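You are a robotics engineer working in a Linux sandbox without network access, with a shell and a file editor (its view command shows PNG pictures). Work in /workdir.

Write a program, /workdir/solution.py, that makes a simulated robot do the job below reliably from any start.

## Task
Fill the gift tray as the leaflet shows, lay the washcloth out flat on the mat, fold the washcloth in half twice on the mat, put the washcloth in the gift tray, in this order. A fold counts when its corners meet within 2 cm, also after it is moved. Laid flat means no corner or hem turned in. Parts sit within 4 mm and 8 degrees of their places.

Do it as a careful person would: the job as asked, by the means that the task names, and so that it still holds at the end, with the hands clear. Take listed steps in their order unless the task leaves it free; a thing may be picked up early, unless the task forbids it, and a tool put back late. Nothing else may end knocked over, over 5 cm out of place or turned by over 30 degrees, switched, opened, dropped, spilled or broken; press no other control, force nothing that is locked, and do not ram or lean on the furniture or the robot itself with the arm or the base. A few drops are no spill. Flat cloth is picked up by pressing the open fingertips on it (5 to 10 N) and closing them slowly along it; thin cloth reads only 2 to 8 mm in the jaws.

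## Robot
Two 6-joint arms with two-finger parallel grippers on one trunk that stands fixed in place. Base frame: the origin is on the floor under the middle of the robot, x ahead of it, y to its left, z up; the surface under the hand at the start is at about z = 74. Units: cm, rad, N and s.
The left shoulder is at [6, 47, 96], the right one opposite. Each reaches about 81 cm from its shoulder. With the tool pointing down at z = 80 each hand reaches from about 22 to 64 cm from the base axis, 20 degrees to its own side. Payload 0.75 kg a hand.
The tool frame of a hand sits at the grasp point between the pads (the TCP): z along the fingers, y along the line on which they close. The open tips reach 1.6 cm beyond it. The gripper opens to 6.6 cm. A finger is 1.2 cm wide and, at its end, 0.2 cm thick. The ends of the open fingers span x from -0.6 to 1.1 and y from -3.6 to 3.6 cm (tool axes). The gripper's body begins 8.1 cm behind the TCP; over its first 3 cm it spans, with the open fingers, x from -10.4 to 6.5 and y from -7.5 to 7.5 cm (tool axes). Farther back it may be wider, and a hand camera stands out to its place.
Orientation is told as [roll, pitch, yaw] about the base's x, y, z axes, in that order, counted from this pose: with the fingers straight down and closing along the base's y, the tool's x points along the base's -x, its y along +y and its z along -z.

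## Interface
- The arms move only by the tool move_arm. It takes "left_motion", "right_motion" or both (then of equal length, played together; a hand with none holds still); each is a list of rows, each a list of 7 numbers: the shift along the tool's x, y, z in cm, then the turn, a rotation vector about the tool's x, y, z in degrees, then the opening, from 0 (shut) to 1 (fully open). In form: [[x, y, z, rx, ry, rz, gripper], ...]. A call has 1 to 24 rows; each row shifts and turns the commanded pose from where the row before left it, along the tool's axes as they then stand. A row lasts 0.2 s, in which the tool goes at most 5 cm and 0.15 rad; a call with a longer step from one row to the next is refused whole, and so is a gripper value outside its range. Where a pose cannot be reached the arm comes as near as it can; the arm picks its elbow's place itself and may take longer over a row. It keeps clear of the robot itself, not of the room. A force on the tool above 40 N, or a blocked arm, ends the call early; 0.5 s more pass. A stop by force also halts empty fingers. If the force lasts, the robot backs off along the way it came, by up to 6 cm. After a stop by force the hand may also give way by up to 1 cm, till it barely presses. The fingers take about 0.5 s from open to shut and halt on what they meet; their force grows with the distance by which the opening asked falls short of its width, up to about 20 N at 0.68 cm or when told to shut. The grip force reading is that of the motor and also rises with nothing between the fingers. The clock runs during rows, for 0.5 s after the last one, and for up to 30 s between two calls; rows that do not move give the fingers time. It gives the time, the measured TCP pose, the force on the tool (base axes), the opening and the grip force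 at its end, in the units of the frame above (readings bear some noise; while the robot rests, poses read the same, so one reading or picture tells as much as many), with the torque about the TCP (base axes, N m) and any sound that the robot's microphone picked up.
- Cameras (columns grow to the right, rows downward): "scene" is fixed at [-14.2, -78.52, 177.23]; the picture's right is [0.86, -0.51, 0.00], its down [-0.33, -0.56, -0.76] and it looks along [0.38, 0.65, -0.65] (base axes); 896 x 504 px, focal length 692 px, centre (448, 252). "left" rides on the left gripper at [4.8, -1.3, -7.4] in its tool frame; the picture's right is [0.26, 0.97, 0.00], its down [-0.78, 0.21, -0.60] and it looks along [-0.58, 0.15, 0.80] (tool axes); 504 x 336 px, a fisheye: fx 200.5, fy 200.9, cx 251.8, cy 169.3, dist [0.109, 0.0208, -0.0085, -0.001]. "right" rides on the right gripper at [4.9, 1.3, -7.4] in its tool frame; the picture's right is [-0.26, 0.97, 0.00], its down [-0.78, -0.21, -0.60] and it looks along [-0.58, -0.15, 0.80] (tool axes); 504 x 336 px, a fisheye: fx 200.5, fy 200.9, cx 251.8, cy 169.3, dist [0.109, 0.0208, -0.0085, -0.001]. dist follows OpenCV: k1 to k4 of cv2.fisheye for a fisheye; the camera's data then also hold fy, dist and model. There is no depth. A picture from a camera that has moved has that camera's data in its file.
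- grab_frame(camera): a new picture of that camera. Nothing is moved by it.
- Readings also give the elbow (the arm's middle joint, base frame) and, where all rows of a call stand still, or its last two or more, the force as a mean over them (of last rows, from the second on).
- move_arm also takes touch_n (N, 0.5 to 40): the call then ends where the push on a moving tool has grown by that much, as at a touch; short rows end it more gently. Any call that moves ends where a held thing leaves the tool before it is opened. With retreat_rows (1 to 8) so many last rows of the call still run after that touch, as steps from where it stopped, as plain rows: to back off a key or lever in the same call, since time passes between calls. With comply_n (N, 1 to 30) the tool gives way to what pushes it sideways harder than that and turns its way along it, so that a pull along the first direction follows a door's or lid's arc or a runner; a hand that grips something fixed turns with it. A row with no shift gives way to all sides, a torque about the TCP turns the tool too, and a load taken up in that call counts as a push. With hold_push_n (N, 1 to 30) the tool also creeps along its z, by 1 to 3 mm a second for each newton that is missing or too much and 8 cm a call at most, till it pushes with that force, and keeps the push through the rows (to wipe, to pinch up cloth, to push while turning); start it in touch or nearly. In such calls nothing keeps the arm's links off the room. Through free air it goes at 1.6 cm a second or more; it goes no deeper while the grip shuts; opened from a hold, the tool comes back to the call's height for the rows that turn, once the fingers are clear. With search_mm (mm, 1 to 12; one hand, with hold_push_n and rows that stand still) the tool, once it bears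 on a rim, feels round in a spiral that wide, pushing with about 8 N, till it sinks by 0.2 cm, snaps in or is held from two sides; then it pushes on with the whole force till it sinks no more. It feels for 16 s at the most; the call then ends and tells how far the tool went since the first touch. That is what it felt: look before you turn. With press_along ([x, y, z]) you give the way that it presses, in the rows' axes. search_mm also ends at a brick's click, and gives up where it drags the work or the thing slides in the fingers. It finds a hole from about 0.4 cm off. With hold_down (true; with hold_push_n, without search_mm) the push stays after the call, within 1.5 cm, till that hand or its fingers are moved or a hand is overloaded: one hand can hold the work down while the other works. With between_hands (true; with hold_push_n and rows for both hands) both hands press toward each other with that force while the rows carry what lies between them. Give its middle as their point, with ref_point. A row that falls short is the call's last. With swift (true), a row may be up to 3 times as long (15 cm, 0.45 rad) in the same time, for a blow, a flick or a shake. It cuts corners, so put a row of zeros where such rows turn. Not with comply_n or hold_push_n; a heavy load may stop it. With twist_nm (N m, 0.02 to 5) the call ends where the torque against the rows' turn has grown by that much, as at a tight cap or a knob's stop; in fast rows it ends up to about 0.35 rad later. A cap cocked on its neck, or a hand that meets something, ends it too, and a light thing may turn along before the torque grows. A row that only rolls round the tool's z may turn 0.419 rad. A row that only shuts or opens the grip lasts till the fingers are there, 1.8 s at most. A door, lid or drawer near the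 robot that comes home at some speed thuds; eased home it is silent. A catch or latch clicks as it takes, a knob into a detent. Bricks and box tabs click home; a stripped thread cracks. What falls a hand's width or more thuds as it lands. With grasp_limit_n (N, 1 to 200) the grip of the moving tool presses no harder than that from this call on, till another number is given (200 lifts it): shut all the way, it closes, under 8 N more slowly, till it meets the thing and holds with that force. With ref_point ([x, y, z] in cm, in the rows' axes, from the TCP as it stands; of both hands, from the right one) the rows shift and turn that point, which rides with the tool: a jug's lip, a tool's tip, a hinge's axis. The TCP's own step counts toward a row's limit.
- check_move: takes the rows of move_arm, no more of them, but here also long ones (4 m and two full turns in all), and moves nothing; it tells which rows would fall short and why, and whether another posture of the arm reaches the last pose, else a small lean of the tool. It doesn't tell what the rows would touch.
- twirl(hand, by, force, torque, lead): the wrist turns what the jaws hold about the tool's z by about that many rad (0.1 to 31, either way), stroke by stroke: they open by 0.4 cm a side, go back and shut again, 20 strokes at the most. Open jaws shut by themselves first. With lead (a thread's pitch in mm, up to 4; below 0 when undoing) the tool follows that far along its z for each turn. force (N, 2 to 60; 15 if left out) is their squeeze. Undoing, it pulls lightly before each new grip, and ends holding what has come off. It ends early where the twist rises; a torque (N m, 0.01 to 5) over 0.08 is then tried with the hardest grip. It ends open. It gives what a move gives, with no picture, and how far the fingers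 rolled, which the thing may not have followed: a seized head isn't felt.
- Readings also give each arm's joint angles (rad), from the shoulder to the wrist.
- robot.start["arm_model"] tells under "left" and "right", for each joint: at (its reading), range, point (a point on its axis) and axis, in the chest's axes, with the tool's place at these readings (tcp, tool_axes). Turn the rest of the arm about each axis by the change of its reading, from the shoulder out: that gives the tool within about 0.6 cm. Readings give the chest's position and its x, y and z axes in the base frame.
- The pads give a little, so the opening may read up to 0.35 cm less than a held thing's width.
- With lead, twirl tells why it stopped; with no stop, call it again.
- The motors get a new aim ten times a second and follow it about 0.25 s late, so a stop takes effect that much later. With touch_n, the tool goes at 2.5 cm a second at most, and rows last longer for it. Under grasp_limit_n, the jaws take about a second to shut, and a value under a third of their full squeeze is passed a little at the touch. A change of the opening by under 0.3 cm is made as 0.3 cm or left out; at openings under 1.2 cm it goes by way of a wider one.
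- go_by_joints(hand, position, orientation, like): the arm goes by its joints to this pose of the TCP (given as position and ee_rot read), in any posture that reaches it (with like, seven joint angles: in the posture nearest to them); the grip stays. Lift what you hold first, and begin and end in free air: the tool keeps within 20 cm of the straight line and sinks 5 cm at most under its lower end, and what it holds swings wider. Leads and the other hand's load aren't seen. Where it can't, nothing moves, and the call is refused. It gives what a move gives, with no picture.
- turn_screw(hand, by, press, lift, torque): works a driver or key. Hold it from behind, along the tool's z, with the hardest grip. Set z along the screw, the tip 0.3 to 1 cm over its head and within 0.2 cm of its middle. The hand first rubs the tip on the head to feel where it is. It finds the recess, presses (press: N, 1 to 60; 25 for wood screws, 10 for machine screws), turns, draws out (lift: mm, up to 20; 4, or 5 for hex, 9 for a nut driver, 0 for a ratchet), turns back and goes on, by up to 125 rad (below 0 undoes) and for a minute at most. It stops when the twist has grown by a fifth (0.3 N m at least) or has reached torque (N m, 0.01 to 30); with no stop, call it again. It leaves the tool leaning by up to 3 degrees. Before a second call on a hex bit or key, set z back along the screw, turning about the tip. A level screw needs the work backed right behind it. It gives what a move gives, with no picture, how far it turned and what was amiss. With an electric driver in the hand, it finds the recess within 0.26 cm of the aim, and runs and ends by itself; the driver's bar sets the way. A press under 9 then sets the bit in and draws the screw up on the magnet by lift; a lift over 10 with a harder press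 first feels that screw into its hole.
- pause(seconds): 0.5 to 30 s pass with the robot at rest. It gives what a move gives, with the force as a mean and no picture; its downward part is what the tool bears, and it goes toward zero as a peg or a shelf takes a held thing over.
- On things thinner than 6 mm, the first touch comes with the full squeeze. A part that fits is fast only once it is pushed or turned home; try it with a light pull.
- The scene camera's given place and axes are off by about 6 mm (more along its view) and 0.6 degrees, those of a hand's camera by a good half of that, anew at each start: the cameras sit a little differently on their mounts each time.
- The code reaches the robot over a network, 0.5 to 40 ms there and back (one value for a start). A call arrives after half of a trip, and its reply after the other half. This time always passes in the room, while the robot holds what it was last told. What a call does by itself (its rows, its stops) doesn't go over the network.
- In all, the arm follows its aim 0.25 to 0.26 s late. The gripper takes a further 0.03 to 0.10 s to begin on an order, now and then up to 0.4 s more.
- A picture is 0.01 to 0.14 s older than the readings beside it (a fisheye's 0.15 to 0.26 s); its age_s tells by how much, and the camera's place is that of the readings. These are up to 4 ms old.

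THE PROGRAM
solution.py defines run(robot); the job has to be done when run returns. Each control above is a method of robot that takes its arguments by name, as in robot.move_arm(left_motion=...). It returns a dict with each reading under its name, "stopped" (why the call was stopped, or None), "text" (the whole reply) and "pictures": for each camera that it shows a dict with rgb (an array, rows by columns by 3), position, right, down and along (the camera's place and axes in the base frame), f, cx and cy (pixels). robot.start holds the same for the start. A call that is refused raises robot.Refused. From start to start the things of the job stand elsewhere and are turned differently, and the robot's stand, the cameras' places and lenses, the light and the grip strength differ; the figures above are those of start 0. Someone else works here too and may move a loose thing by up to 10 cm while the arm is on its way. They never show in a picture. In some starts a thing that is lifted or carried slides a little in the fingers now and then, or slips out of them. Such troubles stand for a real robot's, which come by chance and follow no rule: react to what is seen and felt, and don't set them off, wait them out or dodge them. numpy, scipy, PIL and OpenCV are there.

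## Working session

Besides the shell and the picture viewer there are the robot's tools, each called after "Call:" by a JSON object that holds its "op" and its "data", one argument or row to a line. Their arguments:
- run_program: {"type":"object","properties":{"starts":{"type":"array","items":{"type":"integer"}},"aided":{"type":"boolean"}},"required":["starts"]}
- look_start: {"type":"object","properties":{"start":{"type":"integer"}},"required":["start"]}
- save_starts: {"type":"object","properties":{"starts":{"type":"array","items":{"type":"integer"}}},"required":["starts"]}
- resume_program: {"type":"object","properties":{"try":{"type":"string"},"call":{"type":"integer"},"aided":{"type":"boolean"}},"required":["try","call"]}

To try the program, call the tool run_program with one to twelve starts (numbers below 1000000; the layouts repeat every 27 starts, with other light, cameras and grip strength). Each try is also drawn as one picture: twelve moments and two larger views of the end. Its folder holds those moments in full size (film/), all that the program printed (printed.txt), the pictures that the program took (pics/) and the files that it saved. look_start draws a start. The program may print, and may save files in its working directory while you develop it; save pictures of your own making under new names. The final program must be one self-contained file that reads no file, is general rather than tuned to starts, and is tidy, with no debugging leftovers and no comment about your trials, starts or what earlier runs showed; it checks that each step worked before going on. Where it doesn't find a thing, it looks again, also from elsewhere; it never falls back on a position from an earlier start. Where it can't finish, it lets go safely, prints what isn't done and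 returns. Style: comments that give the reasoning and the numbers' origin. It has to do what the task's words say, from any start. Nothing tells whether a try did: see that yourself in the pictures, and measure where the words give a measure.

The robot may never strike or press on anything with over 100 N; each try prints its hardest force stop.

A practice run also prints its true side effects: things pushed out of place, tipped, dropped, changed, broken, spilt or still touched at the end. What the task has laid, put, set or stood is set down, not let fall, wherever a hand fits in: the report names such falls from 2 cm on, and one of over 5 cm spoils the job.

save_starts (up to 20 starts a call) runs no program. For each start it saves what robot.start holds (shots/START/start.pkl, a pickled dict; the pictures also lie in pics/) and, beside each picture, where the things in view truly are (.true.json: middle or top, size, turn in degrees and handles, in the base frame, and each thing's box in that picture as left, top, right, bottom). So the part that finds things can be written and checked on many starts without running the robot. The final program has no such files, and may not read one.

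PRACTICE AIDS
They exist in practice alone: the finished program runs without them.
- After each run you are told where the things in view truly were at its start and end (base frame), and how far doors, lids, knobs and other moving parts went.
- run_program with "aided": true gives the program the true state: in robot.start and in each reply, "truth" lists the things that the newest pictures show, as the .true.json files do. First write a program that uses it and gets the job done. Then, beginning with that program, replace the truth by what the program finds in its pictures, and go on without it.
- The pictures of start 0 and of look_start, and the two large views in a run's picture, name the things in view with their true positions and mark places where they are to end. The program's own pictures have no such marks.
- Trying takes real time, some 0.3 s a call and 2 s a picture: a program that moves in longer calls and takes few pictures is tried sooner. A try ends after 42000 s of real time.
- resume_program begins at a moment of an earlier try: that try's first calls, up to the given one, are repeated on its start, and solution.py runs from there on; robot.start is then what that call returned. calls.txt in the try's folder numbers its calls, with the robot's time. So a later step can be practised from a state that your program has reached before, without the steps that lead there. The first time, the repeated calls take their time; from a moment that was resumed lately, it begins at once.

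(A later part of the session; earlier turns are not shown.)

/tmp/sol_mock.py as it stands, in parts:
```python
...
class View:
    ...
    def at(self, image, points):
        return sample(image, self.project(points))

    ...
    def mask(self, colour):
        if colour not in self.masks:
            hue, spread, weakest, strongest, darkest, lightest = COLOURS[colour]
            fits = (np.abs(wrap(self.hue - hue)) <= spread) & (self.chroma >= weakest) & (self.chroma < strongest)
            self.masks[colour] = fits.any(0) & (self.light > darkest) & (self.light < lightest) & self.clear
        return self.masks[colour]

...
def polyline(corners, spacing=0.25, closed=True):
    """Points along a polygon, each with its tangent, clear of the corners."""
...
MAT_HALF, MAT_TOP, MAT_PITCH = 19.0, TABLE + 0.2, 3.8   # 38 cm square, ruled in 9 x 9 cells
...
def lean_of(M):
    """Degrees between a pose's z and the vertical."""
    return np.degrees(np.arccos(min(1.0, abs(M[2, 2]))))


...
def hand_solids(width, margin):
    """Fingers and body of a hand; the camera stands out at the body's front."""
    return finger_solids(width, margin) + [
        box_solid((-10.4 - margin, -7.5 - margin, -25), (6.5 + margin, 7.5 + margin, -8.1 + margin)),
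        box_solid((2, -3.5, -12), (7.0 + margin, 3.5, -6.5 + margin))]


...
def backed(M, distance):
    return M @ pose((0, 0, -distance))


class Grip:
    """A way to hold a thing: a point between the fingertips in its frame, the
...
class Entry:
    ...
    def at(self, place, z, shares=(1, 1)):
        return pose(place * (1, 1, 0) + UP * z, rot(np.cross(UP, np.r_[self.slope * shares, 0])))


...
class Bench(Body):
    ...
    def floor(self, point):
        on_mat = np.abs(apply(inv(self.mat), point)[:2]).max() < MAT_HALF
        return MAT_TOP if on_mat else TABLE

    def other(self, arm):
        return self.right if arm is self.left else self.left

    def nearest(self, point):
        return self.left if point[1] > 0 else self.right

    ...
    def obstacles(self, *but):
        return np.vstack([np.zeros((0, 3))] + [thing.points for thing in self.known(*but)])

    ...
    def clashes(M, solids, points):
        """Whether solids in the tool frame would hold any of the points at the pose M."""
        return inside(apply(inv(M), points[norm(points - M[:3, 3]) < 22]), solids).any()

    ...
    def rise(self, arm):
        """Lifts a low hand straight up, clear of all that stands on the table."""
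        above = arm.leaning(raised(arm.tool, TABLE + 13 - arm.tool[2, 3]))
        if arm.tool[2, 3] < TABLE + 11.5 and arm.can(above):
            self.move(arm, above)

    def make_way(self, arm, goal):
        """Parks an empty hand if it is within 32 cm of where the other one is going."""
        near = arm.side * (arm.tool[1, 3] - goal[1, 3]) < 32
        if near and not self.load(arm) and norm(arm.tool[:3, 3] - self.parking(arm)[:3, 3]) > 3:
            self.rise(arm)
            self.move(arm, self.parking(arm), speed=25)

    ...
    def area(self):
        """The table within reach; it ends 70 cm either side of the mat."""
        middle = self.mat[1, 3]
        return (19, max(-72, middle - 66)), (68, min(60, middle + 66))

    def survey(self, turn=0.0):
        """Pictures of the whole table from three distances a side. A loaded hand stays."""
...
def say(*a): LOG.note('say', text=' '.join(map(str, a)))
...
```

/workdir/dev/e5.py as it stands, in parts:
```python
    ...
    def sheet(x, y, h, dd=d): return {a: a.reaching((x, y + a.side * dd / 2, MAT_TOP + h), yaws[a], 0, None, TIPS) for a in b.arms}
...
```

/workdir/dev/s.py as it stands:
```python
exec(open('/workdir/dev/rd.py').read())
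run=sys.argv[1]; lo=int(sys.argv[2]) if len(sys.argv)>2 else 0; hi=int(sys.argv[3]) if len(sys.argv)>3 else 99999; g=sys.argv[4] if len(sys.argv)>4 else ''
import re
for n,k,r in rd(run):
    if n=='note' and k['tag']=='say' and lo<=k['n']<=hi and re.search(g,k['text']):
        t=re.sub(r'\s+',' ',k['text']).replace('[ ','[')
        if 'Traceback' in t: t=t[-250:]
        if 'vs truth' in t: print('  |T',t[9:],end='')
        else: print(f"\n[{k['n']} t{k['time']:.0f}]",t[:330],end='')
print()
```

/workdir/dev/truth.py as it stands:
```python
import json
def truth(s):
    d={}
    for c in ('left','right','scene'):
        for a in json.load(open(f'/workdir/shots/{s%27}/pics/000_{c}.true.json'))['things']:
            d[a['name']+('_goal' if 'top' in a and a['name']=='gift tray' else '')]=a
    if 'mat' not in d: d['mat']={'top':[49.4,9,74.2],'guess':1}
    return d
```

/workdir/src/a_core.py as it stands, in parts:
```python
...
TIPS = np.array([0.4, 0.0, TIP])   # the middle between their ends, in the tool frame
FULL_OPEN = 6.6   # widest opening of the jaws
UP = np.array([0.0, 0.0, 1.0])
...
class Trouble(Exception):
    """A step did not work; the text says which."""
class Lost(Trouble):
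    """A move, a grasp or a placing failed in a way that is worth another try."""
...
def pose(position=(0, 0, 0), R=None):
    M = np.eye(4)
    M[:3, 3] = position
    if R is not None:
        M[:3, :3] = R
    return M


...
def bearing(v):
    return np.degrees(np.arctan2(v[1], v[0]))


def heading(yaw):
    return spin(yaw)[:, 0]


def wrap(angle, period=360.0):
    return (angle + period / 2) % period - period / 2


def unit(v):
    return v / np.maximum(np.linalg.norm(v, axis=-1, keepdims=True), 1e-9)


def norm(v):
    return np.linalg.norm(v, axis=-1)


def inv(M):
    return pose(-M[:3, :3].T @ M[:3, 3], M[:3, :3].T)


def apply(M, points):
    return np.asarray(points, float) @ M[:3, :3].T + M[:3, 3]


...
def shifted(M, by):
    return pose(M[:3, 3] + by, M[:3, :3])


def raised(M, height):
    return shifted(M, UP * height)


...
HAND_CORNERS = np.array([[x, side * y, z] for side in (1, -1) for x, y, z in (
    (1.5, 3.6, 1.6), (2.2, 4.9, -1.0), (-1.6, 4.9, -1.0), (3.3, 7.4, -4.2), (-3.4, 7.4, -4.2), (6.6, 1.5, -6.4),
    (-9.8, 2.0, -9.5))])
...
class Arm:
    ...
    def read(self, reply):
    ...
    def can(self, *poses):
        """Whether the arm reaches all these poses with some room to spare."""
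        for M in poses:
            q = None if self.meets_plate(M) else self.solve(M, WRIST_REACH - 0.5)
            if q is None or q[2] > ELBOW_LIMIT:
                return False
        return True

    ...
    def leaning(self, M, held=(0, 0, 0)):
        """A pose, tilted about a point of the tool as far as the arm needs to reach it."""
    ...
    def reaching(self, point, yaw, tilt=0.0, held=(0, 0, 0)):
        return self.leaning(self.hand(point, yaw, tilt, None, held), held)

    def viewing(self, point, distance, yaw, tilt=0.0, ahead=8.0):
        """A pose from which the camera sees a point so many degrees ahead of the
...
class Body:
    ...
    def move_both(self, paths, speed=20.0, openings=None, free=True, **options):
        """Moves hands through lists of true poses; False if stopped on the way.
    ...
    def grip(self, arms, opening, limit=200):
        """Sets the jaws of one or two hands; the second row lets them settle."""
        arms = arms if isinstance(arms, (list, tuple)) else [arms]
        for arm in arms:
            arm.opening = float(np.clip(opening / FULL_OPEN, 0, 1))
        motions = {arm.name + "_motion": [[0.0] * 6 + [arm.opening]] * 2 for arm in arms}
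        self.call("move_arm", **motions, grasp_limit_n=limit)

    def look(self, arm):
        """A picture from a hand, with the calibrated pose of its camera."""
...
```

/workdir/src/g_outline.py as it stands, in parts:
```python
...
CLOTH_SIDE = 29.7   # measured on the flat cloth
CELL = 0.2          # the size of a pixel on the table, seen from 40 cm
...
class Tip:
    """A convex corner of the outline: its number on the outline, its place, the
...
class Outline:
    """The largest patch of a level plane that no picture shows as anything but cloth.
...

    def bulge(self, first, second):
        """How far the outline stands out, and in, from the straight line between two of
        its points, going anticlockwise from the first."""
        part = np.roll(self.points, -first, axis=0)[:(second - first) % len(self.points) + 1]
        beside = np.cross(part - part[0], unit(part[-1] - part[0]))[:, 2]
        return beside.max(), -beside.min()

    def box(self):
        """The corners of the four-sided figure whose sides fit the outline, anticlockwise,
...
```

View /workdir/dev/v.png

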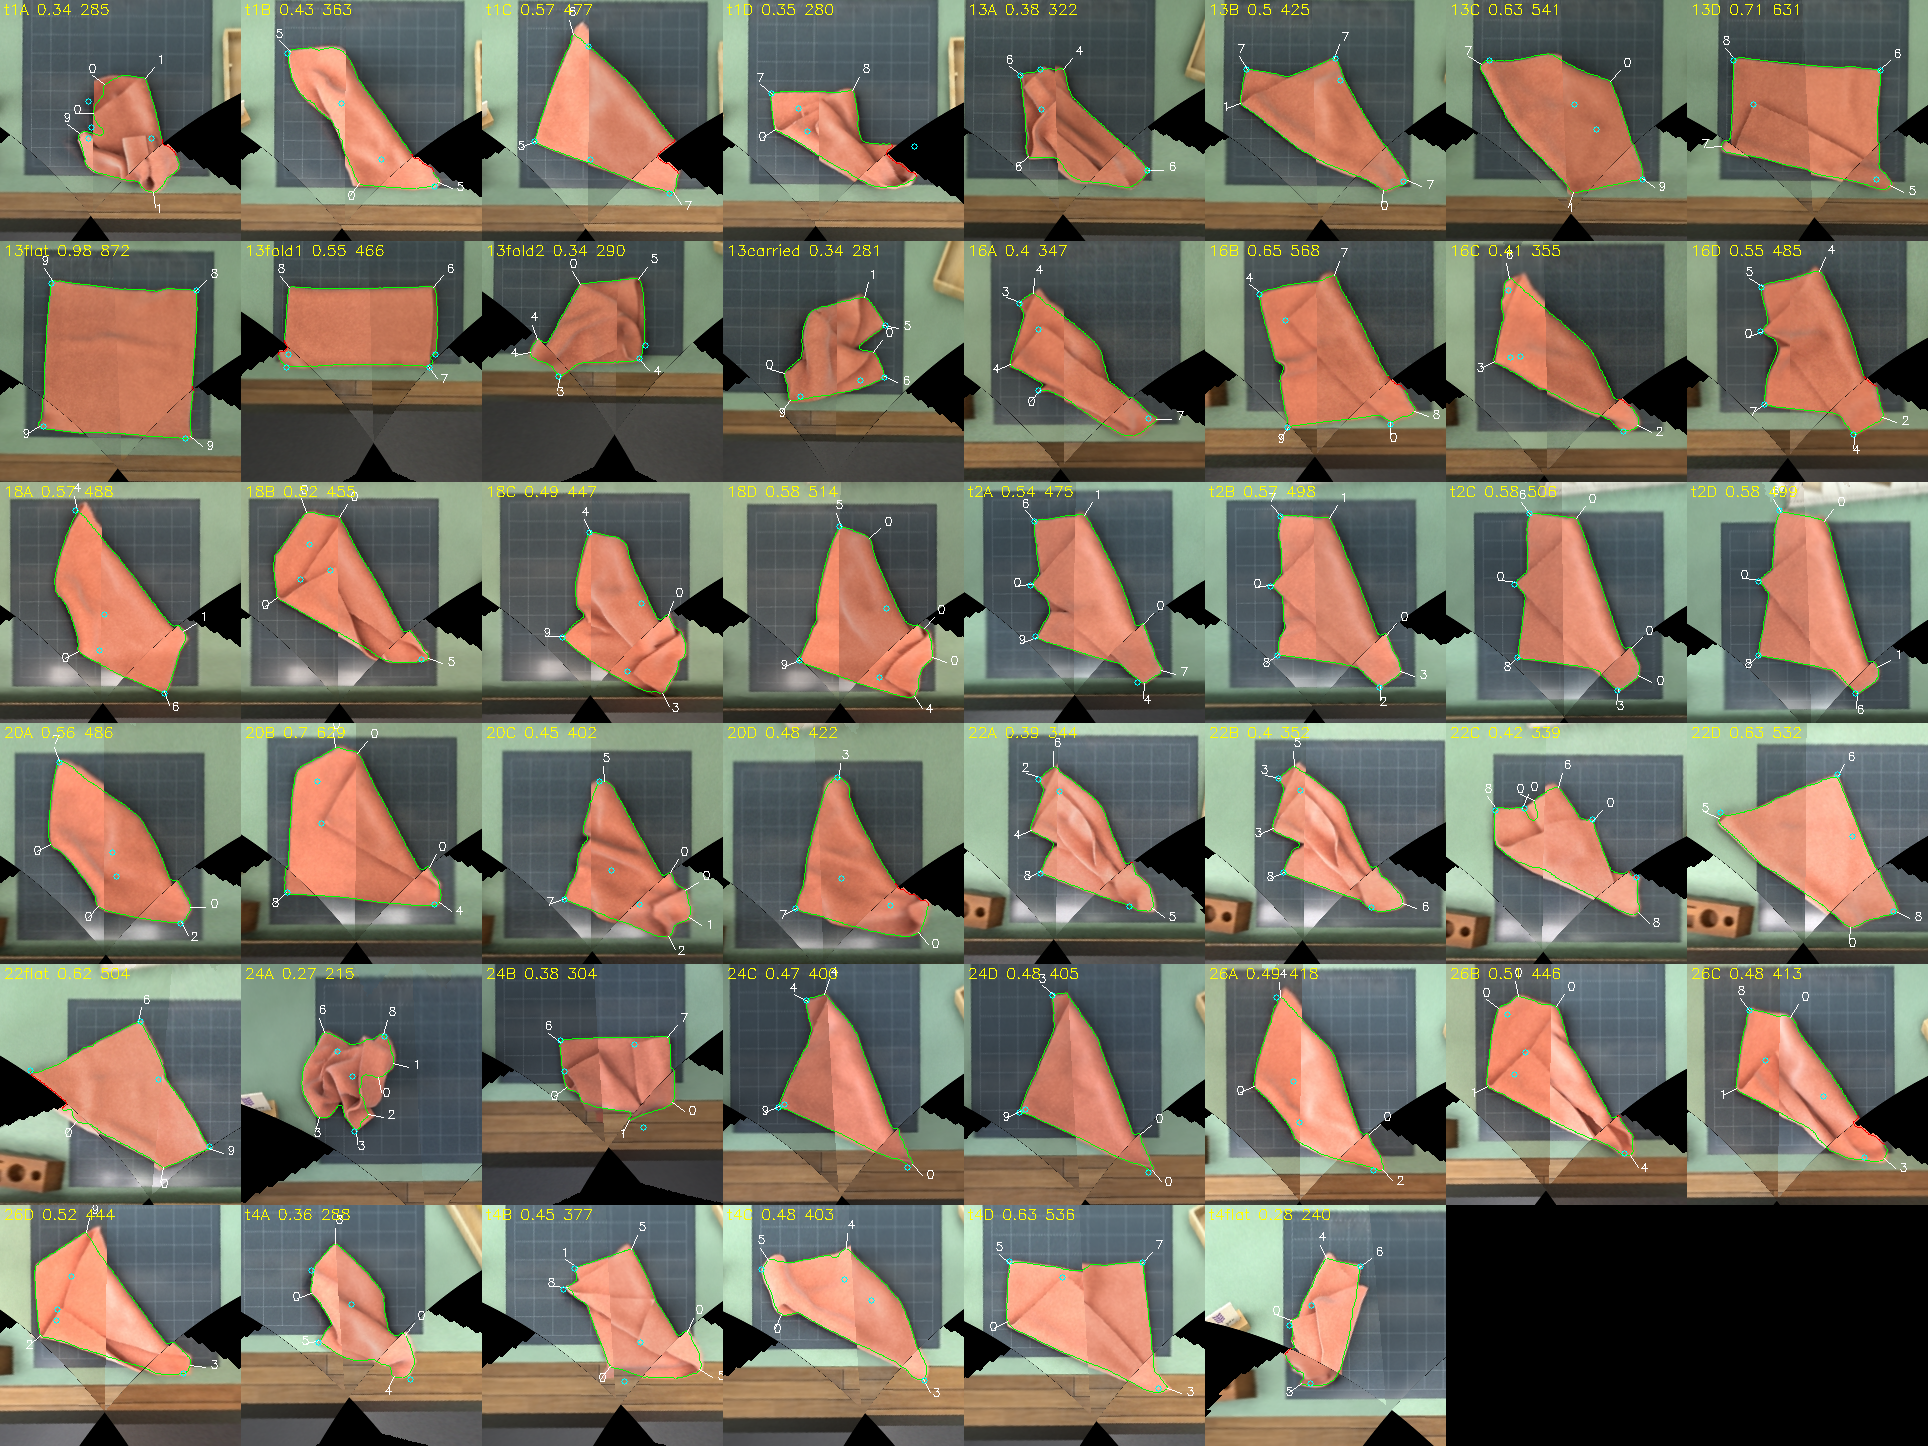

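```bash
cd /workdir; cat src/c_shapes.py | sed -n 1,97p; sed -n 1,60p src/d_things.py; cat dev/t_mock7.py; python3 dev/s.py 013_start135 0 2000 'audit|seated|tray shift'
```

```text
# ---------------------------------------------------------------------------
# The things' shapes, measured in close pictures. Each has its origin in the
# middle of its foot, x along its length.
# ---------------------------------------------------------------------------

def ring(x, y, radius, z, count=32):
    """Points of a circle, each with its tangent."""
    angles = np.arange(count) * 2 * np.pi / count
    cos, sin, zero = np.cos(angles), np.sin(angles), np.zeros(count)
    return np.c_[x + radius * cos, y + radius * sin, zero + z, -sin, cos, zero]


def lattice(low, high, spacing=0.6):
    axes = [np.linspace(a, b, int((b - a) / spacing) + 2) for a, b in zip(low, high)]
    return np.stack(np.meshgrid(*axes), -1).reshape(-1, 3)


def box_solid(low, high):
    return np.r_[np.c_[np.eye(3), high], np.c_[-np.eye(3), -np.array(low)]]


class Block:
    """A box-shaped part: its solid, points that fill it, its corners and edges."""

    def __init__(self, colour, length, width, height, x=0.0, y=0.0):
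        foot, top = (rectangle(x, y, length, width, z) for z in (0.0, height))
        self.colour, self.corners = colour, np.r_[foot, top]
        self.solid, self.points = box_solid(foot[0], top[2]), lattice(foot[0], top[2])
        self.lines = np.vstack([polyline(foot), polyline(top)] + [polyline(pair, closed=False) for pair in zip(foot, top)])

    def edges(self, eye):
        return self.lines


class Drum:
    """A round part; the edges of its sides depend on where it is seen from."""

    def __init__(self, colour, diameter, low, high):
        self.colour, self.radius, self.ends = colour, diameter / 2, (low, high)
        self.rims = np.vstack([ring(0, 0, self.radius, z) for z in self.ends])
        self.corners = self.rims[:, :3]
        sides = np.c_[ring(0, 0, 1, 0, 16)[:, :3], np.full(16, 0.98 * self.radius)]
        self.solid = np.r_[sides, [[0, 0, 1, high], [0, 0, -1, -low]]]
        self.points = np.vstack([ring(0, 0, radius, z, 16)[:, :3] for z in np.linspace(low, high, 8)
                                 for radius in (self.radius, self.radius / 2)])

    def edges(self, eye):
        half = np.degrees(np.arccos(min(1.0, self.radius / (norm(eye[:2]) + 1e-9))))
        feet = [self.radius * heading(bearing(eye) + turn) for turn in (half, -half)]
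        return np.vstack([self.rims] + [polyline([foot + UP * z for z in self.ends], 0.2, False) for foot in feet])


class Shape:
    """`parts` are convex; `lines` are edges beyond (or, with own_edges off, in place
    of) theirs. `period` is the turn after which it looks the same, 0 if round."""

    def __init__(self, name, parts, period, lines=(), own_edges=True, topples=False):
        self.name, self.parts, self.period = name, parts, period
        self.lines, self.own_edges = list(lines), own_edges
        self.points = np.vstack([part.points for part in parts])
        self.low, self.high = self.points.min(0), self.points.max(0)
        self.size, self.middle = self.high - self.low, (self.low + self.high) / 2
        # The ways in which it can rest, each with its middle over the origin.
        turns = [(0, 0, 0)] + [(0, 90, 0)] * topples + [(90, 0, 0)] * (topples and period > 0)
        self.stances = []
        for turn in turns:
            R = rot(np.radians(turn))
            self.stances.append(pose(UP * (np.abs(R) @ self.size)[2] / 2 - R @ self.middle, R))

    def edges(self, eye):
        return np.vstack([part.edges(eye) for part in self.parts if self.own_edges] + self.lines)


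TRAY_FLOOR, TRAY_RIM, INSERT_TOP, POCKET_DEPTH = 0.5, 2.4, 3.0, 1.6
TRAY = Shape("tray", [Block("any wood", 21.2, 27.6, TRAY_FLOOR)]
             + [Block("any wood", 0.6, 27.6, TRAY_RIM, x=x) for x in (-10.3, 10.3)]
             + [Block("any wood", 21.2, 0.6, TRAY_RIM, y=y) for y in (-13.5, 13.5)]
             + [Block("any wood", 0.6, 0.6, TRAY_RIM, x, 6.9) for x in (-9.7, 9.7)], 180, own_edges=False,
             lines=[polyline(rectangle(0, 0, *size), 0.4)
                    for size in ((21.2, 27.6, 0), (21.2, 27.6, TRAY_RIM), (20.0, 26.4, TRAY_RIM))])
CANDLE = Shape("candle", [Drum("purple", 4.2, 0, 5.0)], 0, topples=True)
BOTTLE = Shape("bottle", [Drum("pink", 3.2, 0, 5.5), Drum(None, 2.4, 6.0, 7.2)], 0, topples=True)
BALM = Shape("lip balm", [Drum("blue", 1.6, 0, 4.6), Drum("white", 1.7, 4.6, 6.4)], 0, topples=True)
SOAP = Shape("soap", [Block("yellow", 6.0, 2.2, 4.8)], 180, topples=True)
CARD = Shape("card", [Block("white", 6.0, 0.25, 7.0)], 180)
REST = Shape("card rest", [Block("wood", 7.4, 3.2, 2.6)], 180)
# Where the leaflet puts the parts: the insert behind the tray's two stops with
# its slot toward the end wall, and the gifts in the pockets of the insert.
BAY = pose((0, 10.2, TRAY_FLOOR))
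POCKETS = {CARD: (-1.07, 1.65), SOAP: (-1.07, -1.0), CANDLE: (-7.16, 0.0), BOTTLE: (4.58, 0.0), BALM: (8.25, 0.0)}
INSERT = Shape("insert", [Block("walnut", 19.8, 5.8, INSERT_TOP)], 360, lines=[
    polyline(rectangle(*POCKETS[CARD], 6.15, 0.35, INSERT_TOP)),
    polyline(rectangle(*POCKETS[SOAP], 6.15, 2.35, INSERT_TOP)),
    *(ring(*POCKETS[shape], radius, INSERT_TOP) for shape, radius in ((CANDLE, 2.175), (BOTTLE, 1.68), (BALM, 0.93)))])
SEATS = {shape: pose((*place, INSERT_TOP - POCKET_DEPTH)) for shape, place in POCKETS.items()} | {INSERT: BAY}


# ---------------------------------------------------------------------------
# Finding things: their colours give a rough pose, their edges the exact one
# ---------------------------------------------------------------------------

class Thing:
    """A shape and its pose, which rides with its carrier: a thing, a hand or None."""

    def __init__(self, shape):
        self.shape, self.name = shape, shape.name
        self.carrier = self.offset = self.held_width = None
        self.seated = False

    def settle(self, M, carrier):
        self.carrier, self.offset = carrier, M if carrier is None else inv(carrier.pose) @ M

    def rides_on(self, carrier):
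        return self.carrier is carrier or (isinstance(self.carrier, Thing) and self.carrier.rides_on(carrier))

    @property
    def pose(self):
        return self.offset if self.carrier is None else self.carrier.pose @ self.offset

    @property
    def middle(self):
        return apply(self.pose, self.shape.middle)

    @property
    def points(self):
        return apply(self.pose, self.shape.points)


def lean_of(M):
    """Degrees between a pose's z and the vertical."""
    return np.degrees(np.arccos(min(1.0, abs(M[2, 2]))))


def level_grid(low, high, step, z):
    xs, ys = (np.arange(a, b + step / 2, step) for a, b in zip(low, high))
    return np.stack([*np.meshgrid(xs, ys, indexing="ij"), np.full((len(xs), len(ys)), z)], -1)


def votes(view, colour):
    """For a colour 1, for the bare ground -1, and less against for what may hide it."""
    ground = view.mask("table") | view.mask("mat")
    return np.select([view.mask(colour), ground, view.clear], [1.0, -1.0, -0.4], 0.0)


def candidates(shape, views, area):
    """The likeliest places in an area: spots of the thing's colour and size."""
    part = shape.parts[0]
    grid = level_grid(*area, 0.5, TABLE + part.points[:, 2].mean())
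    seen = sum(view.at(view.clear, grid) for view in views)
    plan = sum(view.at(view.mask(part.colour), grid) for view in views) / (seen + 0.5)
    sigma = np.sqrt(shape.size[0] * shape.size[1]) / 3 / 0.5
    blurred = [cv2.GaussianBlur(plan, (0, 0), k * sigma, borderType=cv2.BORDER_CONSTANT) for k in (1, 2.5)]
    score = blurred[0] - blurred[1]
    peaks = (score == cv2.dilate(score, disc(6))) & (score > max(0.01, 0.4 * score.max()))
    return grid[peaks][np.argsort(-score[peaks])[:3]]
import sys,os,time; sys.path.insert(0,'/workdir/dev'); sys.path.insert(0,'/workdir'); os.chdir('/tmp')
import solution as S, numpy as np, traceback
from mock import Mock
from truth import truth
N=[int(a) for a in sys.argv[1:]] or range(27)
for n in N:
    m=Mock(S,n); S.LOG=S.Logged(m); S.G=np.eye(4); p=S.Packer(S.LOG); p.mat=S.upright(*S.LOG.truth['mat']['top'],0)
    for a in p.arms: a.lag={1:np.zeros(6),-1:np.zeros(6)}; a.lose_aim()
    T=p.things; missing=[sh.name for sh in T if S.TN[sh.name] not in S.LOG.truth]
    if missing: print(n,'missing',missing); continue
    for sh in (S.TRAY,S.INSERT,S.REST): T[sh].settle(S.tpose(sh.name),None)
    for sh in S.GIFTS: T[sh].settle(S.tpose(sh.name),T[S.TRAY])
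    T[S.CARD].settle(S.tpose('card'),T[S.REST])
    w=S.LOG.truth.get('washcloth')
    if w: 
        import cv2
        hull=np.float32(w['corners'])[:,:2].copy(); g=S.level_grid((19,-70),(70,70),1.0,0).reshape(-1,3)
        g=g[[cv2.pointPolygonTest(hull,(float(x),float(y)),False)>0 for x,y,_ in g]]; p.cloth_points=np.vstack([g+[0,0,z] for z in (74.5,76,77.5)])
    def look(a):
        a.view=S.View(m.start['pictures'][a.name],a.tool@a.mount(),a); return a.view
    p.look=look; p.refit=lambda *a:True; p.find=lambda *a:None; p.seated=lambda *a:True
    ev=[]
    close=p.close_on
    def co(arm,thing,g,limit=200):
        m.held[arm.name]=g.width-0.05
        ev.append(f'{arm.name[0]}:{thing.name[:6]}'+(f'/{g.cost:.1f}' if g.cost>0.4 else '')); return close(arm,thing,g,limit)
    p.close_on=co
    sd=p.set_down; p.set_down=lambda a,t,g:(ev.append(f'>{g[0,3]:.0f},{g[1,3]:.0f},{S.yaw_of(g):.0f}'),sd(a,t,g))
    po=p.shove; p.shove=lambda i,g:(ev.append(f'push {i.pose[0,3]:.1f}>{g[0,3]:.1f}'),po(i,g))
    lo=p.lookout
    def lk(a,t,h,mo):
        r=lo(a,t,h,mo); o=(S.inv(mo)@r)[:3,3]; ev.append(f'({o[0]:.0f},{o[1]:.0f}{"h" if o[2]>3 else ""})'); return r
    p.lookout=lk
    ev.append('shift '+str(p.tray_shift()[:2])); t0=time.process_time()
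    LY=os.environ.get('LY')
    if LY:
        sh={'c':S.CANDLE,'b':S.BOTTLE,'l':S.BALM,'s':S.SOAP}[LY[0]]; pk=p.pack
        def pack(shape):
            if shape is sh and not hasattr(p,'done'):
                p.done=1; rng=np.random.default_rng(n+int(LY[2:] or 0)); 
                for _ in range(100):
                    loc=rng.uniform((-7,-10,0.5),(7,4,0.5)) if LY[1]=='t' else rng.uniform((-14,17,0),(14,22,0))
                    M=T[S.TRAY].pose@S.upright(*loc,rng.uniform(0,360))@sh.stances[-1]
                    o=p.obstacles(T[sh]); o=o[o[:,2]>74.8]
                    if S.cdist(S.apply(M,sh.points),o).min()>0.3: break
                T[sh].settle(M,T[S.TRAY] if LY[1]=='t' else None); ev.clear(); ev.append(f'LYING {loc[:2].round()} at {M[:2,3].round()}')
                r=pk(shape); raise S.Trouble('done')
            return pk(shape)
        p.pack=pack
    try: p.fill_tray()
    except Exception as e: ev.append('EXC '+(repr(e) if isinstance(e,S.Trouble) else traceback.format_exc()[-600:]))
    print(n,' '.join(ev),'t',round(m.t),'cpu',round(time.process_time()-t0),[e[1]['text'] for e in S.LOG.log if e[0]=='note' and 'LOST' in e[1].get('text','')][:2],flush=True)

[36 t31] audit stock tray -0.08,-0.02,-0.08,-0d | insert 0.06,-0.02,0.01,1d | card r 0.01,-0.05,-0.02,0d | card 0.01,-0.05,-0.02,0d | soap -0.11,0.05,-0.17,0d | candle -0.11,0.02,-0.30,-0d | bottle -0.07,-0.06,-0.09,-0d | lip ba -0.13,0.01,-0.21,-0d
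[36 t31] tray shift [0. -5. 0.]
[140 t179] seated insert [0.34 0.42 -0.1 -0.07 0.28 -0.26] 0.84
[169 t216] seated card [-0.1 -0.06 -0.05 0.21 0.05 0.37] 0.49
[193 t249] seated soap [0.54 -0.35 -0.3 0.93 -0.46 -0.29] 0.8
[199 t255] seated soap [0.12 0.12 -0.21 2.1 0.19 -0.06] 0.82
[220 t281] seated candle [0.11 -0.01 -0.18 -0.05 -0.31 -0. ] 0.82
[245 t311] seated bottle [-0.05 -0.06 0.12 0.08 1.02 0.01] 0.72
[279 t350] seated lip balm [0.2 0.02 0.01 -0.32 -1.13 0. ] 0.88
[294 t369] audit end tray -0.18,0.04,-0.04,0d | insert -0.17,0.07,-0.04,-1d | card r -3.86,0.31,-0.02,0d | card 0.02,0.09,-0.04,-1d | soap -0.16,0.10,-0.04,-1d | candle -0.13,0.08,-0.04,0d | bottle -0.11,0.16,-0.04,-1d | lip ba -0.15,-0.10,-0.04,11d
```

```bash
cd /workdir; cat > src/h_spread.py <<'EOF'


# ---------------------------------------------------------------------------
# Laying the cloth out flat
# ---------------------------------------------------------------------------

CLOTH_LAYER = 0.25   # one layer, as the jaws read it
HOVER = 11.0         # from this height the camera sees 4 cm round the fingertips' aim
PRESS = 0.8          # the arm gives by 1 cm to 8 N, so an aim this deep presses with 6 N
PINCH = 4.0          # the opening before a pinch; it takes up about half as much cloth


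def tips_of(M):
    return apply(M, TIPS)


def level(v):
    return np.asarray(v) * (1, 1, 0)


def hands_meet(left, right):
    """Whether two hands come within 2 cm, along the line between them."""
    across = unit(level((left - right)[:3, 3]))
    return (apply(left, HAND_CORNERS) @ across).min() - (apply(right, HAND_CORNERS) @ across).max() < 2


class Pinch:
    """A way to pinch a tip: the hand's yaw and pose, and how far inside the tip it aims."""

    def __init__(self, tip, yaw, inset, tool, cost):
        self.tip, self.yaw, self.inset, self.tool, self.cost = tip, yaw, inset, tool, cost


class Spreader(Packer):
    """Cloth that hangs from two points has true corners lowest, and they come to lie
    free when it is laid down trailing. Hung from two neighbouring corners it is a flat
    sheet. So it is laid again and again, from the two tips that look most like these."""

    def cloth_centre(self):
        """Where the flat cloth is to lie: wholly on the mat, and else between the arms
        and 42 cm ahead, so that its near corners are clear of the robot's plate."""
        x, y = self.mat[:2, 3]
        return np.array([np.clip(42, x - 2.8, x + 2.4), np.clip(0, y - 3, y + 3), MAT_TOP])

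    def clear_of_things(self, M, opening):
        return not self.clashes(M, hand_solids(opening, 0.8), self.obstacles())

    def go(self, paths, speed=25.0, **options):
        if not self.move_both(paths, speed, **options):
            raise Lost("a hand was stopped on its way")

    # ---- looking

    def see_cloth(self):
        """Pictures of the cloth's last place, from more sides till all its outline is seen."""
        centre, views = np.r_[self.cloth_at[:2], MAT_TOP], []
        arms = [arm for arm in self.arms if arm.side * centre[1] > -22]
        for arm in self.arms:
            self.rise(arm)
            if arm not in arms:
                self.make_way(arm, pose(centre))
        for turn, ahead in ((90, 0), (0, -10), (0, 9)):
            poses = {arm: arm.viewing(centre + (ahead, 8 * arm.side * (len(arms) - 1), 0), 38, -arm.side * turn, 15, 7)
                     for arm in arms}
            poses = {arm: M for arm, M in poses.items() if M is not None}
            if poses:
                self.go({arm: [M] for arm, M in poses.items()}, openings={arm: FULL_OPEN for arm in poses})
                views += [self.look(arm) for arm in poses]
                outline = Outline(views, ((14, centre[1] - 32), (72, centre[1] + 32)))
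                if len(views) > 1 and outline.real.all():
                    break
        return outline if views else None

    def find_cloth(self):
        """The cloth's outline. If it isn't where it was left, the whole table is searched."""
        for turn in (0, 60, None):
            outline = self.see_cloth()
            # Even heaped or folded twice it covers some 200 square cm.
            if outline and outline.area > 100 and outline.real.mean() > 0.8:
                self.cloth_at = outline.middle
                return outline
            if turn is not None:
                self.cloth_at = Outline(self.survey(turn), self.area()).middle
        raise Trouble("the washcloth was not found")

    def on_mat(self, corners):
        return np.abs(apply(inv(self.mat), corners)[:, :2]).max() < MAT_HALF

    def lies_flat(self, outline):
        """A corner that is turned in strays from the square, and a hem shortens two sides."""
        corners, stray = outline.box()
        sides = norm(corners - np.roll(corners, 1, axis=0))
        say("flat?", sides, round(stray, 2), round(outline.area), corners[:, :2].ravel())
        return outline.real.mean() > 0.9 and stray < 0.9 and np.abs(sides - CLOTH_SIDE).max() < 1.2

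    # ---- pinching

    def pinch_pose(self, arm, point, yaw, opening=PINCH):
        """The most upright pose with the fingertips on a point, or None. Both have to
        touch, so the hand may lean only about the line along which they close."""
        for tilt in sorted(range(-42, 43, 6), key=abs):
            M = Grip(point + UP * 0.6 * abs(np.sin(np.radians(tilt))), yaw + 90, 0, opening, tilt).tool
            if arm.can(raised(M, -PRESS), self.above(arm, M)) and self.clear_of_things(M, opening):
                return M
        return None

    @staticmethod
    def above(arm, M):
        return arm.leaning(backed(M, HOVER))

    def inside_tip(self, tip, inset):
        point = tip.point - inset * tip.outward
        return np.r_[point[:2], self.floor(point) + CLOTH_LAYER]

    def pinches(self, arm, tip, deeper):
        """The ways in which a hand can pinch a tip, best first. Closing along the tip's
        direction, one finger stays outside and the other draws the tip up between them.
        Closing across it, both have to stand on the cloth."""
        found = []
        for turn in range(-180, 180, 30):
            across = abs(np.sin(np.radians(turn)))
            yaw, inset = bearing(tip.outward) + 90 + turn, 0.5 + 1.6 * across ** 2 + deeper
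            M = self.pinch_pose(arm, self.inside_tip(tip, inset), yaw)
            if M is not None:
                yaw = arm.azimuth(tip.point) + wrap(yaw - arm.azimuth(tip.point))
                found.append(Pinch(tip, yaw, inset, M, 0.5 * across ** 2 + lean_of(M) / 120))
        return sorted(found, key=lambda pinch: pinch.cost)

    def press_and_close(self, targets, depth=PRESS):
        """Presses open fingertips on the cloth and shuts them; returns where they came down."""
        self.go({arm: [backed(M, 1.6)] for arm, M in targets.items()}, 15)
        self.go({arm: [backed(M, 0.9)] for arm, M in targets.items()}, 5)
        self.go({arm: [raised(M, -depth)] for arm, M in targets.items()}, 4, free=False)
        places = {arm: tips_of(arm.tool) for arm in targets}
        forces = [arm.force.copy() for arm in targets]
        self.grip(list(targets), 0)
        say("pinch", *[f"{arm.name} off {places[arm] - tips_of(M)} F {f} w {arm.width} lean {lean_of(M):.0f}" for (arm, M), f in zip(targets.items(), forces)])
        return places

    def take_tip(self, arm, pinch):
        """From above a tip: sees where it now is, and pinches it."""
        middle = pinch.tip.point[:2]
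        tips = Outline([self.look(arm)], (middle - 11, middle + 11)).tips()
        # The other hand's pinch draws the cloth along by 2 cm.
        tips = [tip for tip in tips if norm(tip.point - pinch.tip.point) < 4.5 and tip.outward @ pinch.tip.outward > 0.5]
        if not tips:
            raise Lost("the cloth's tip is no longer where it was")
        tip = min(tips, key=lambda tip: norm(tip.point - pinch.tip.point))
        say("tip moved", (tip.point - pinch.tip.point)[:2], np.round(tip.angles))
        M = self.pinch_pose(arm, self.inside_tip(tip, pinch.inset), pinch.yaw)
        if M is None:
            raise Lost("the cloth's tip is out of reach")
        self.press_and_close({arm: M})
        if arm.width < CLOTH_LAYER / 2:
            self.misses += 1
            raise Lost(f"the {arm.name} hand missed the cloth")
        return tips_of(M)

    # ---- carrying

    @staticmethod
    def carrying(arm, point, yaw):
        return arm.reaching(point, yaw, 0, TIPS)

    def lay_paths(self, holds, end, way, length, run_up):
        """Paths that lay down cloth which hangs so long, with the hands ending round a point.
        `holds` gives each hand's offset and yaw. The run-up sweeps the lowest hem back; then the
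        hands sink as fast as they advance, so that the cloth neither piles up nor slides far."""
        steps = ((-length - run_up, length + 3), (-length + 2, length - 2.2), (-3, 3.3), (0, 1.0))
        return {arm: [self.carrying(arm, end + offset + along * way + height * UP, yaw) for along, height in steps]
                for arm, (offset, yaw) in holds.items()}

    def feasible(self, paths):
        return all(arm.can(*path) and all(self.clear_of_things(M, 3.0) for M in path[-2:]) for arm, path in paths.items())

    def release(self, arms, way=np.zeros(3)):
        """Opens the jaws and draws them off the way that the pinched part should fall."""
        self.grip(arms, 3.0)
        self.move_both({arm: [arm.leaning(shifted(arm.tool, way + height * UP), TIPS) for height in (2.5, 11)]
                        for arm in arms}, 12)

    def put_down(self):
        """After a mishap, lowers whatever cloth the hands hold before they let go."""
        arms = [arm for arm in self.arms if arm.opening == 0]
        holding = [arm for arm in arms if arm.width > CLOTH_LAYER / 2 and tips_of(arm.tool)[2] > MAT_TOP + 4]
        paths = {}
        for arm in holding:
            x, y = np.clip(tips_of(arm.tool)[:2], self.mat[:2, 3] - (8, 14), self.mat[:2, 3] + 14)
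            paths[arm] = [self.carrying(arm, (x, y, MAT_TOP + 3), -arm.side * 45)]
        if paths:
            self.move_both(paths, 12)
        if arms:
            self.release(arms)

    # ---- laying it out with one hand

    def lane(self, arm):
        """Paths for trailing the cloth from one corner, 40 cm long, across free ground
        where both hands can reach it and as near to its place on the mat as that allows."""
        points, choices = self.obstacles()[::5, :2], []
        goal = self.cloth_centre()
        for x, y, turn in itertools.product((38, 41), np.arange(-12, 13, 3), (15, 30, 45)):
            way = heading(-arm.side * (90 + turn))
            end = np.array([x, y, MAT_TOP]) + 19 * way
            # The cloth is narrow at the hand, and 12 cm to either side farther back.
            room = min(cdist([(end - back * way)[:2]], points).min() - width for back, width in ((0, 4), (15, 11), (27, 12), (39, 5)))
            choices.append((abs(y - goal[1] / 2) + turn / 10 + 3 * max(0.0, -room) + max(0.0, 31 - end[0]), len(choices), end, way))
        for _, _, end, way in sorted(choices):
            paths = self.lay_paths({arm: (0, -arm.side * 45)}, end, way, 37.5, 2)
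            if self.feasible(paths):
                return paths, end, way
        raise Trouble("there is no room to lay the washcloth down")

    def lay_from_one(self, arm, pinch):
        paths, end, way = self.lane(arm)
        self.make_way(self.other(arm), pose((0, -arm.side * 30, 0)))
        self.go({arm: [self.above(arm, pinch.tool)]}, openings={arm: PINCH})
        point = self.take_tip(arm, pinch)
        # Straight up at first, so that the cloth is not dragged over its neighbours.
        self.go({arm: [self.carrying(arm, point + UP * height, pinch.yaw) for height in (3, 24)]}, 15)
        self.cloth_at, self.held = end - 19 * way, [end]
        self.go(paths, 16)
        self.release([arm], way)

    # ---- laying it out with both hands

    def pair_score(self, outline, first, second):
        """How much two tips look like neighbouring corners that have not just been tried."""
        distance = norm(first.point - second.point)
        crooked = min(sum(outline.bulge(a.index, b.index)) for a, b in ((first, second), (second, first)))
        hem = np.exp(-((distance - 29) / 3) ** 2 - (crooked / 3.5) ** 2)
        tried = sum(any(norm(tip.point - point) < 6 for point in self.held) for tip in (first, second))
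        return (first.squareness + second.squareness + hem - 0.08 * max(0.0, 25 - distance, distance - 31)
                - (0, 0.15, 1.5)[tried])

    def best_pair(self, outline, options):
        """Pinches for both hands, or None. The tips are to end side by side, and a hand that
        turns against that swing would leave a twist in the cloth."""
        best, chosen = 0.0, None
        pairs = [(self.pair_score(outline, left, right), left, right) for left, right in itertools.permutations(outline.tips(), 2)
                 if 19 < norm(left.point - right.point) < 38 and (left.point - right.point)[1] > -6]
        for score, left, right in sorted(pairs, key=lambda pair: -pair[0]):
            swing = wrap(90 - bearing(left.point - right.point))
            if score <= best:
                break
            for pinches in itertools.product(options(self.left, left), options(self.right, right)):
                twists = sum(abs(pinch.yaw + swing + 90 * arm.side) > 90 for arm, pinch in zip(self.arms, pinches))
                value = score - sum(pinch.cost for pinch in pinches) / 2 - 0.25 * twists - abs(swing) / 400
                if value > best and not hands_meet(*(pinch.tool for pinch in pinches)):
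                    best, chosen = value, pinches
        say("pair", round(best, 2), *[f"{p.tip.point[:2]} sq {p.tip.squareness:.2f} cost {p.cost:.2f}" for p in chosen or ()])
        return chosen

    def abreast(self, middle, span, swing=0.0, yaws=None):
        """Both hands side by side round a point, their line turned by so many degrees."""
        return {arm: [self.carrying(arm, middle + arm.side * span / 2 * heading(90 + swing),
                                    yaws[arm] if yaws else -45 * arm.side)] for arm in self.arms}

    def span(self):
        return norm(tips_of(self.left.tool) - tips_of(self.right.tool))

    def stretch(self, middle, span):
        """Draws the hands apart till they fall short by 0.8 cm, which takes 3 N."""
        while span < 33 and self.span() > span - 0.8:
            span = max(span + 2.0, 23.0)
            self.go(self.abreast(middle, span), 8, free=False)
            say("stretch", round(span, 1), round(self.span(), 2), self.left.force, self.right.force, self.left.width, self.right.width)
        return self.span() - 0.2

    def lay_from_two(self, pinches):
        pinches, points = dict(zip(self.arms, pinches)), {}
        self.go({arm: [self.above(arm, pinch.tool)] for arm, pinch in pinches.items()}, openings={arm: PINCH for arm in pinches})
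        for arm, pinch in pinches.items():
            points[arm] = self.take_tip(arm, pinch)
            # A little slack lets the other pinch draw the cloth its way.
            slack = 1.2 * unit(pinches[self.other(arm)].tip.point - points[arm])
            self.go({arm: [self.carrying(arm, points[arm] + slack + 3 * UP, pinch.yaw)]}, 10)
        line = level(points[self.left] - points[self.right])
        centre, span, swing = self.cloth_centre(), norm(line) - 1.2, wrap(bearing(line) - 90)
        start, top = sum(points.values()) / 2, centre + (-17, 0, 34)
        halfway = self.abreast((start + top) / 2 + 4 * UP, span, swing / 2,
                               {arm: (pinch.yaw - 45 * arm.side) / 2 for arm, pinch in pinches.items()})
        self.go({arm: halfway[arm] + path for arm, path in self.abreast(top, min(span, 33)).items()}, 16)
        span = self.stretch(top, min(span, 33))
        way = np.array([1.0, 0.0, 0.0])
        holds = {arm: (arm.side * span / 2 * heading(90), -45 * arm.side) for arm in self.arms}
        # The pinches have taken up 2.4 cm of the cloth.
        length = CLOTH_SIDE - 2.4
        end = centre + (length - CLOTH_SIDE / 2) * way
        self.cloth_at, self.held = centre, [end + offset + 2 * way for offset, _ in holds.values()]
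        self.go(self.lay_paths(holds, end, way, length, 2), 14, free=False)
        self.release(self.arms, way)

    def lay_again(self, outline, afresh):
        """Lays the cloth down anew: from two tips if there are two, or else from one.
        `afresh` asks for one that is no corner, since cloth that hangs from there opens."""
        known = {}

        def options(arm, tip):
            if (arm, tip.index) not in known:
                known[arm, tip.index] = self.pinches(arm, tip, min(self.misses, 2))
            return known[arm, tip.index]

        pair = None if afresh else self.best_pair(outline, options)
        if pair:
            return self.lay_from_two(pair)
        tips = outline.tips() + outline.hems()
        for tip in sorted(tips, key=lambda tip: self.chance.uniform(0, 0.3 + self.misses) + tip.squareness * (1 if afresh else -1)):
            for arm in sorted(self.arms, key=lambda arm: -arm.side * tip.point[1]):
                if options(arm, tip):
                    say("one hand", arm.name, tip.point[:2], round(tip.squareness, 2))
                    return self.lay_from_one(arm, options(arm, tip)[0])
        raise Trouble("the washcloth lies out of reach")

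    def spread(self, folded):
        """Returns the corners of the cloth, once it lies flat on the mat."""
        best, stalled = 0.0, 3 * folded
        for _ in range(30):
            outline = self.find_cloth()
            if self.lies_flat(outline):
                corners = outline.box()[0]
                if self.on_mat(corners) and self.first_fold(corners):
                    return corners
            best, stalled = (outline.area, 0) if outline.area > best + 30 and best else (best or outline.area, stalled + 1)
            try:
                self.lay_again(outline, stalled > 3)
                self.misses = 0
                if stalled > 3:
                    best, stalled = 0.0, 0
            except Lost as reason:
                say("LOST", reason)
                self.put_down()
        raise Trouble("the washcloth could not be laid out flat")
EOF
cat > src/i_fold.py <<'EOF'


# ---------------------------------------------------------------------------
# Folding the cloth and putting it into the tray
# ---------------------------------------------------------------------------

class Folder(Spreader):
    """A fold is made by pinching the cloth on the fold's line and lifting it, so that
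    both halves hang down equally long, and laying it down trailing."""

    def __init__(self, robot):
        super().__init__(robot)
        self.cloth_at, self.held, self.misses = None, [], 0
        self.chance = np.random.default_rng(0)

    def easiest_pinch(self, arm, point, closing, opening=PINCH):
        """Of the two yaws that close along a direction, the one with the more upright pose."""
        azimuth = arm.azimuth(point)
        yaws = sorted((azimuth + wrap(bearing(closing) + turn - azimuth) for turn in (90, -90)), key=lambda yaw: abs(yaw - azimuth))
        found = [(self.pinch_pose(arm, point, yaw, opening), yaw) for yaw in yaws]
        return min(((M, yaw) for M, yaw in found if M is not None), key=lambda pair: lean_of(pair[0]), default=None)

    def still_there(self, view, corners):
        """Whether a picture shows the cloth's edges within 0.8 cm of a figure's sides."""
        x, y, z, dx, dy, _ = polyline(corners, 1.0).T
        points, outward = np.c_[x, y, z], 0.8 * np.c_[dy, -dx, 0 * z]
        shown = (view.at(view.clear, points + outward) > 0.99) & (view.at(view.clear, points - outward) > 0.99)
        right = view.at(view.mask("cloth"), points - outward) - view.at(view.mask("cloth"), points + outward) > 0.5
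        say("still there", shown.sum(), right[shown].mean() if shown.any() else None)
        return shown.any() and right[shown].mean() > 0.6

    def pinch_on(self, targets, corners, opening=PINCH, depth=PRESS):
        self.go({arm: [self.above(arm, M)] for arm, M in targets.items()}, openings={arm: opening for arm in targets})
        if not self.still_there(self.look(next(iter(targets))), corners):
            raise Lost("the washcloth is no longer where it was")
        return self.press_and_close(targets, depth)

    def first_fold(self, corners):
        """Poses and yaws for pinching both side hems in their middles, or None."""
        middles = (corners + np.roll(corners, 1, axis=0)) / 2
        plan = {}
        for arm in self.arms:
            k = np.argmax(arm.side * middles[:, 1])
            inward = unit(middles[k - 2] - middles[k])
            point = np.r_[(middles[k] + 1.5 * inward)[:2], MAT_TOP + CLOTH_LAYER]
            plan[arm] = self.easiest_pinch(arm, point, np.cross(inward, UP))
        return plan if all(plan.values()) else None

    def fold_once(self, corners):
        plan = self.first_fold(corners)
        self.pinch_on({arm: M for arm, (M, _) in plan.items()}, corners)
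        if min(arm.width for arm in self.arms) < CLOTH_LAYER:
            raise Lost("a hand missed the washcloth")
        left, right = (tips_of(M) for M, _ in plan.values())
        span, swing = norm(left - right), wrap(bearing(left - right) - 90)
        yaws = {arm: yaw for arm, (_, yaw) in plan.items()}
        length, way = CLOTH_SIDE / 2 - PINCH / 2, np.array([1.0, 0.0, 0.0])
        lifts = [self.abreast((left + right) / 2 + height * UP, span, swing, yaws) for height in (3, length + 3)]
        self.go({arm: lifts[0][arm] + lifts[1][arm] for arm in self.arms}, 12, free=False)
        say("lifted", self.left.width, self.right.width)
        # The strip ends as near as the mat allows, where one hand reaches its middle from above.
        end = np.array([max(42.5, self.mat[0, 3] - 4), *self.cloth_centre()[1:]])
        holds = {arm: (arm.side * span / 2 * heading(90), yaws[arm] - swing) for arm in self.arms}
        self.cloth_at = end - 6 * way
        self.go(self.lay_paths(holds, end, way, length, 6), 12, free=False)
        self.release(self.arms, way)

    def fold_again(self, corners, opening=PINCH, depth=PRESS):
        middles = (corners + np.roll(corners, 1, axis=0)) / 2
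        k = np.argmin(middles[:, 1])
        way = unit(middles[k] - middles[k - 2])
        point = np.r_[corners.mean(0)[:2], MAT_TOP + 2 * CLOTH_LAYER]
        arm = self.nearest(point)
        plan = self.easiest_pinch(arm, point, way, opening)
        if plan is None:
            raise Lost("the middle of the folded washcloth is out of reach")
        self.make_way(self.other(arm), pose((0, -arm.side * 30, 0)))
        self.pinch_on({arm: plan[0]}, corners, opening, depth)
        if arm.width < 3.3 * CLOTH_LAYER:
            raise Lost("the pinch did not take both layers")
        length, yaw = CLOTH_SIDE / 2 - opening / 2, plan[1] + wrap(-90 - bearing(way))
        self.go({arm: [self.carrying(arm, point + height * UP, plan[1]) for height in (3, length + 3)]}, 12)
        # It ends on the right part of the mat, since the right hand is to take it from there.
        way = heading(-90)
        for beside in (12, 9, 6, 3):
            end = np.array([point[0], self.mat[1, 3] - beside, MAT_TOP + 0.4])
            paths = self.lay_paths({arm: (0, yaw)}, end, way, length, 6)
            if self.feasible(paths) and self.easiest_pinch(self.right, end + 1.5 * way, way, FULL_OPEN):
                break
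        self.cloth_at = end - 6 * way
        self.go(paths, 12)
        self.release([arm], way)
EOF
python3 - <<'EOF'
s=open('/workdir/src/g_outline.py').read()
s=s.replace('''    def bulge(self, first, second):''','''    def hems(self):
        """Points every 8 cm along the outline, as tips that are not square at all."""
        along = unit(np.roll(self.points, -8, axis=0) - np.roll(self.points, 8, axis=0))
        return [Tip(k, self.points[k], np.cross(along[k], UP), (180, 180))
                for k in range(0, len(self.points), int(8 / CELL)) if self.real[k]]

    def bulge(self, first, second):''')
open('/workdir/src/g_outline.py','w').write(s)
EOF
```

```text
(no output)
```

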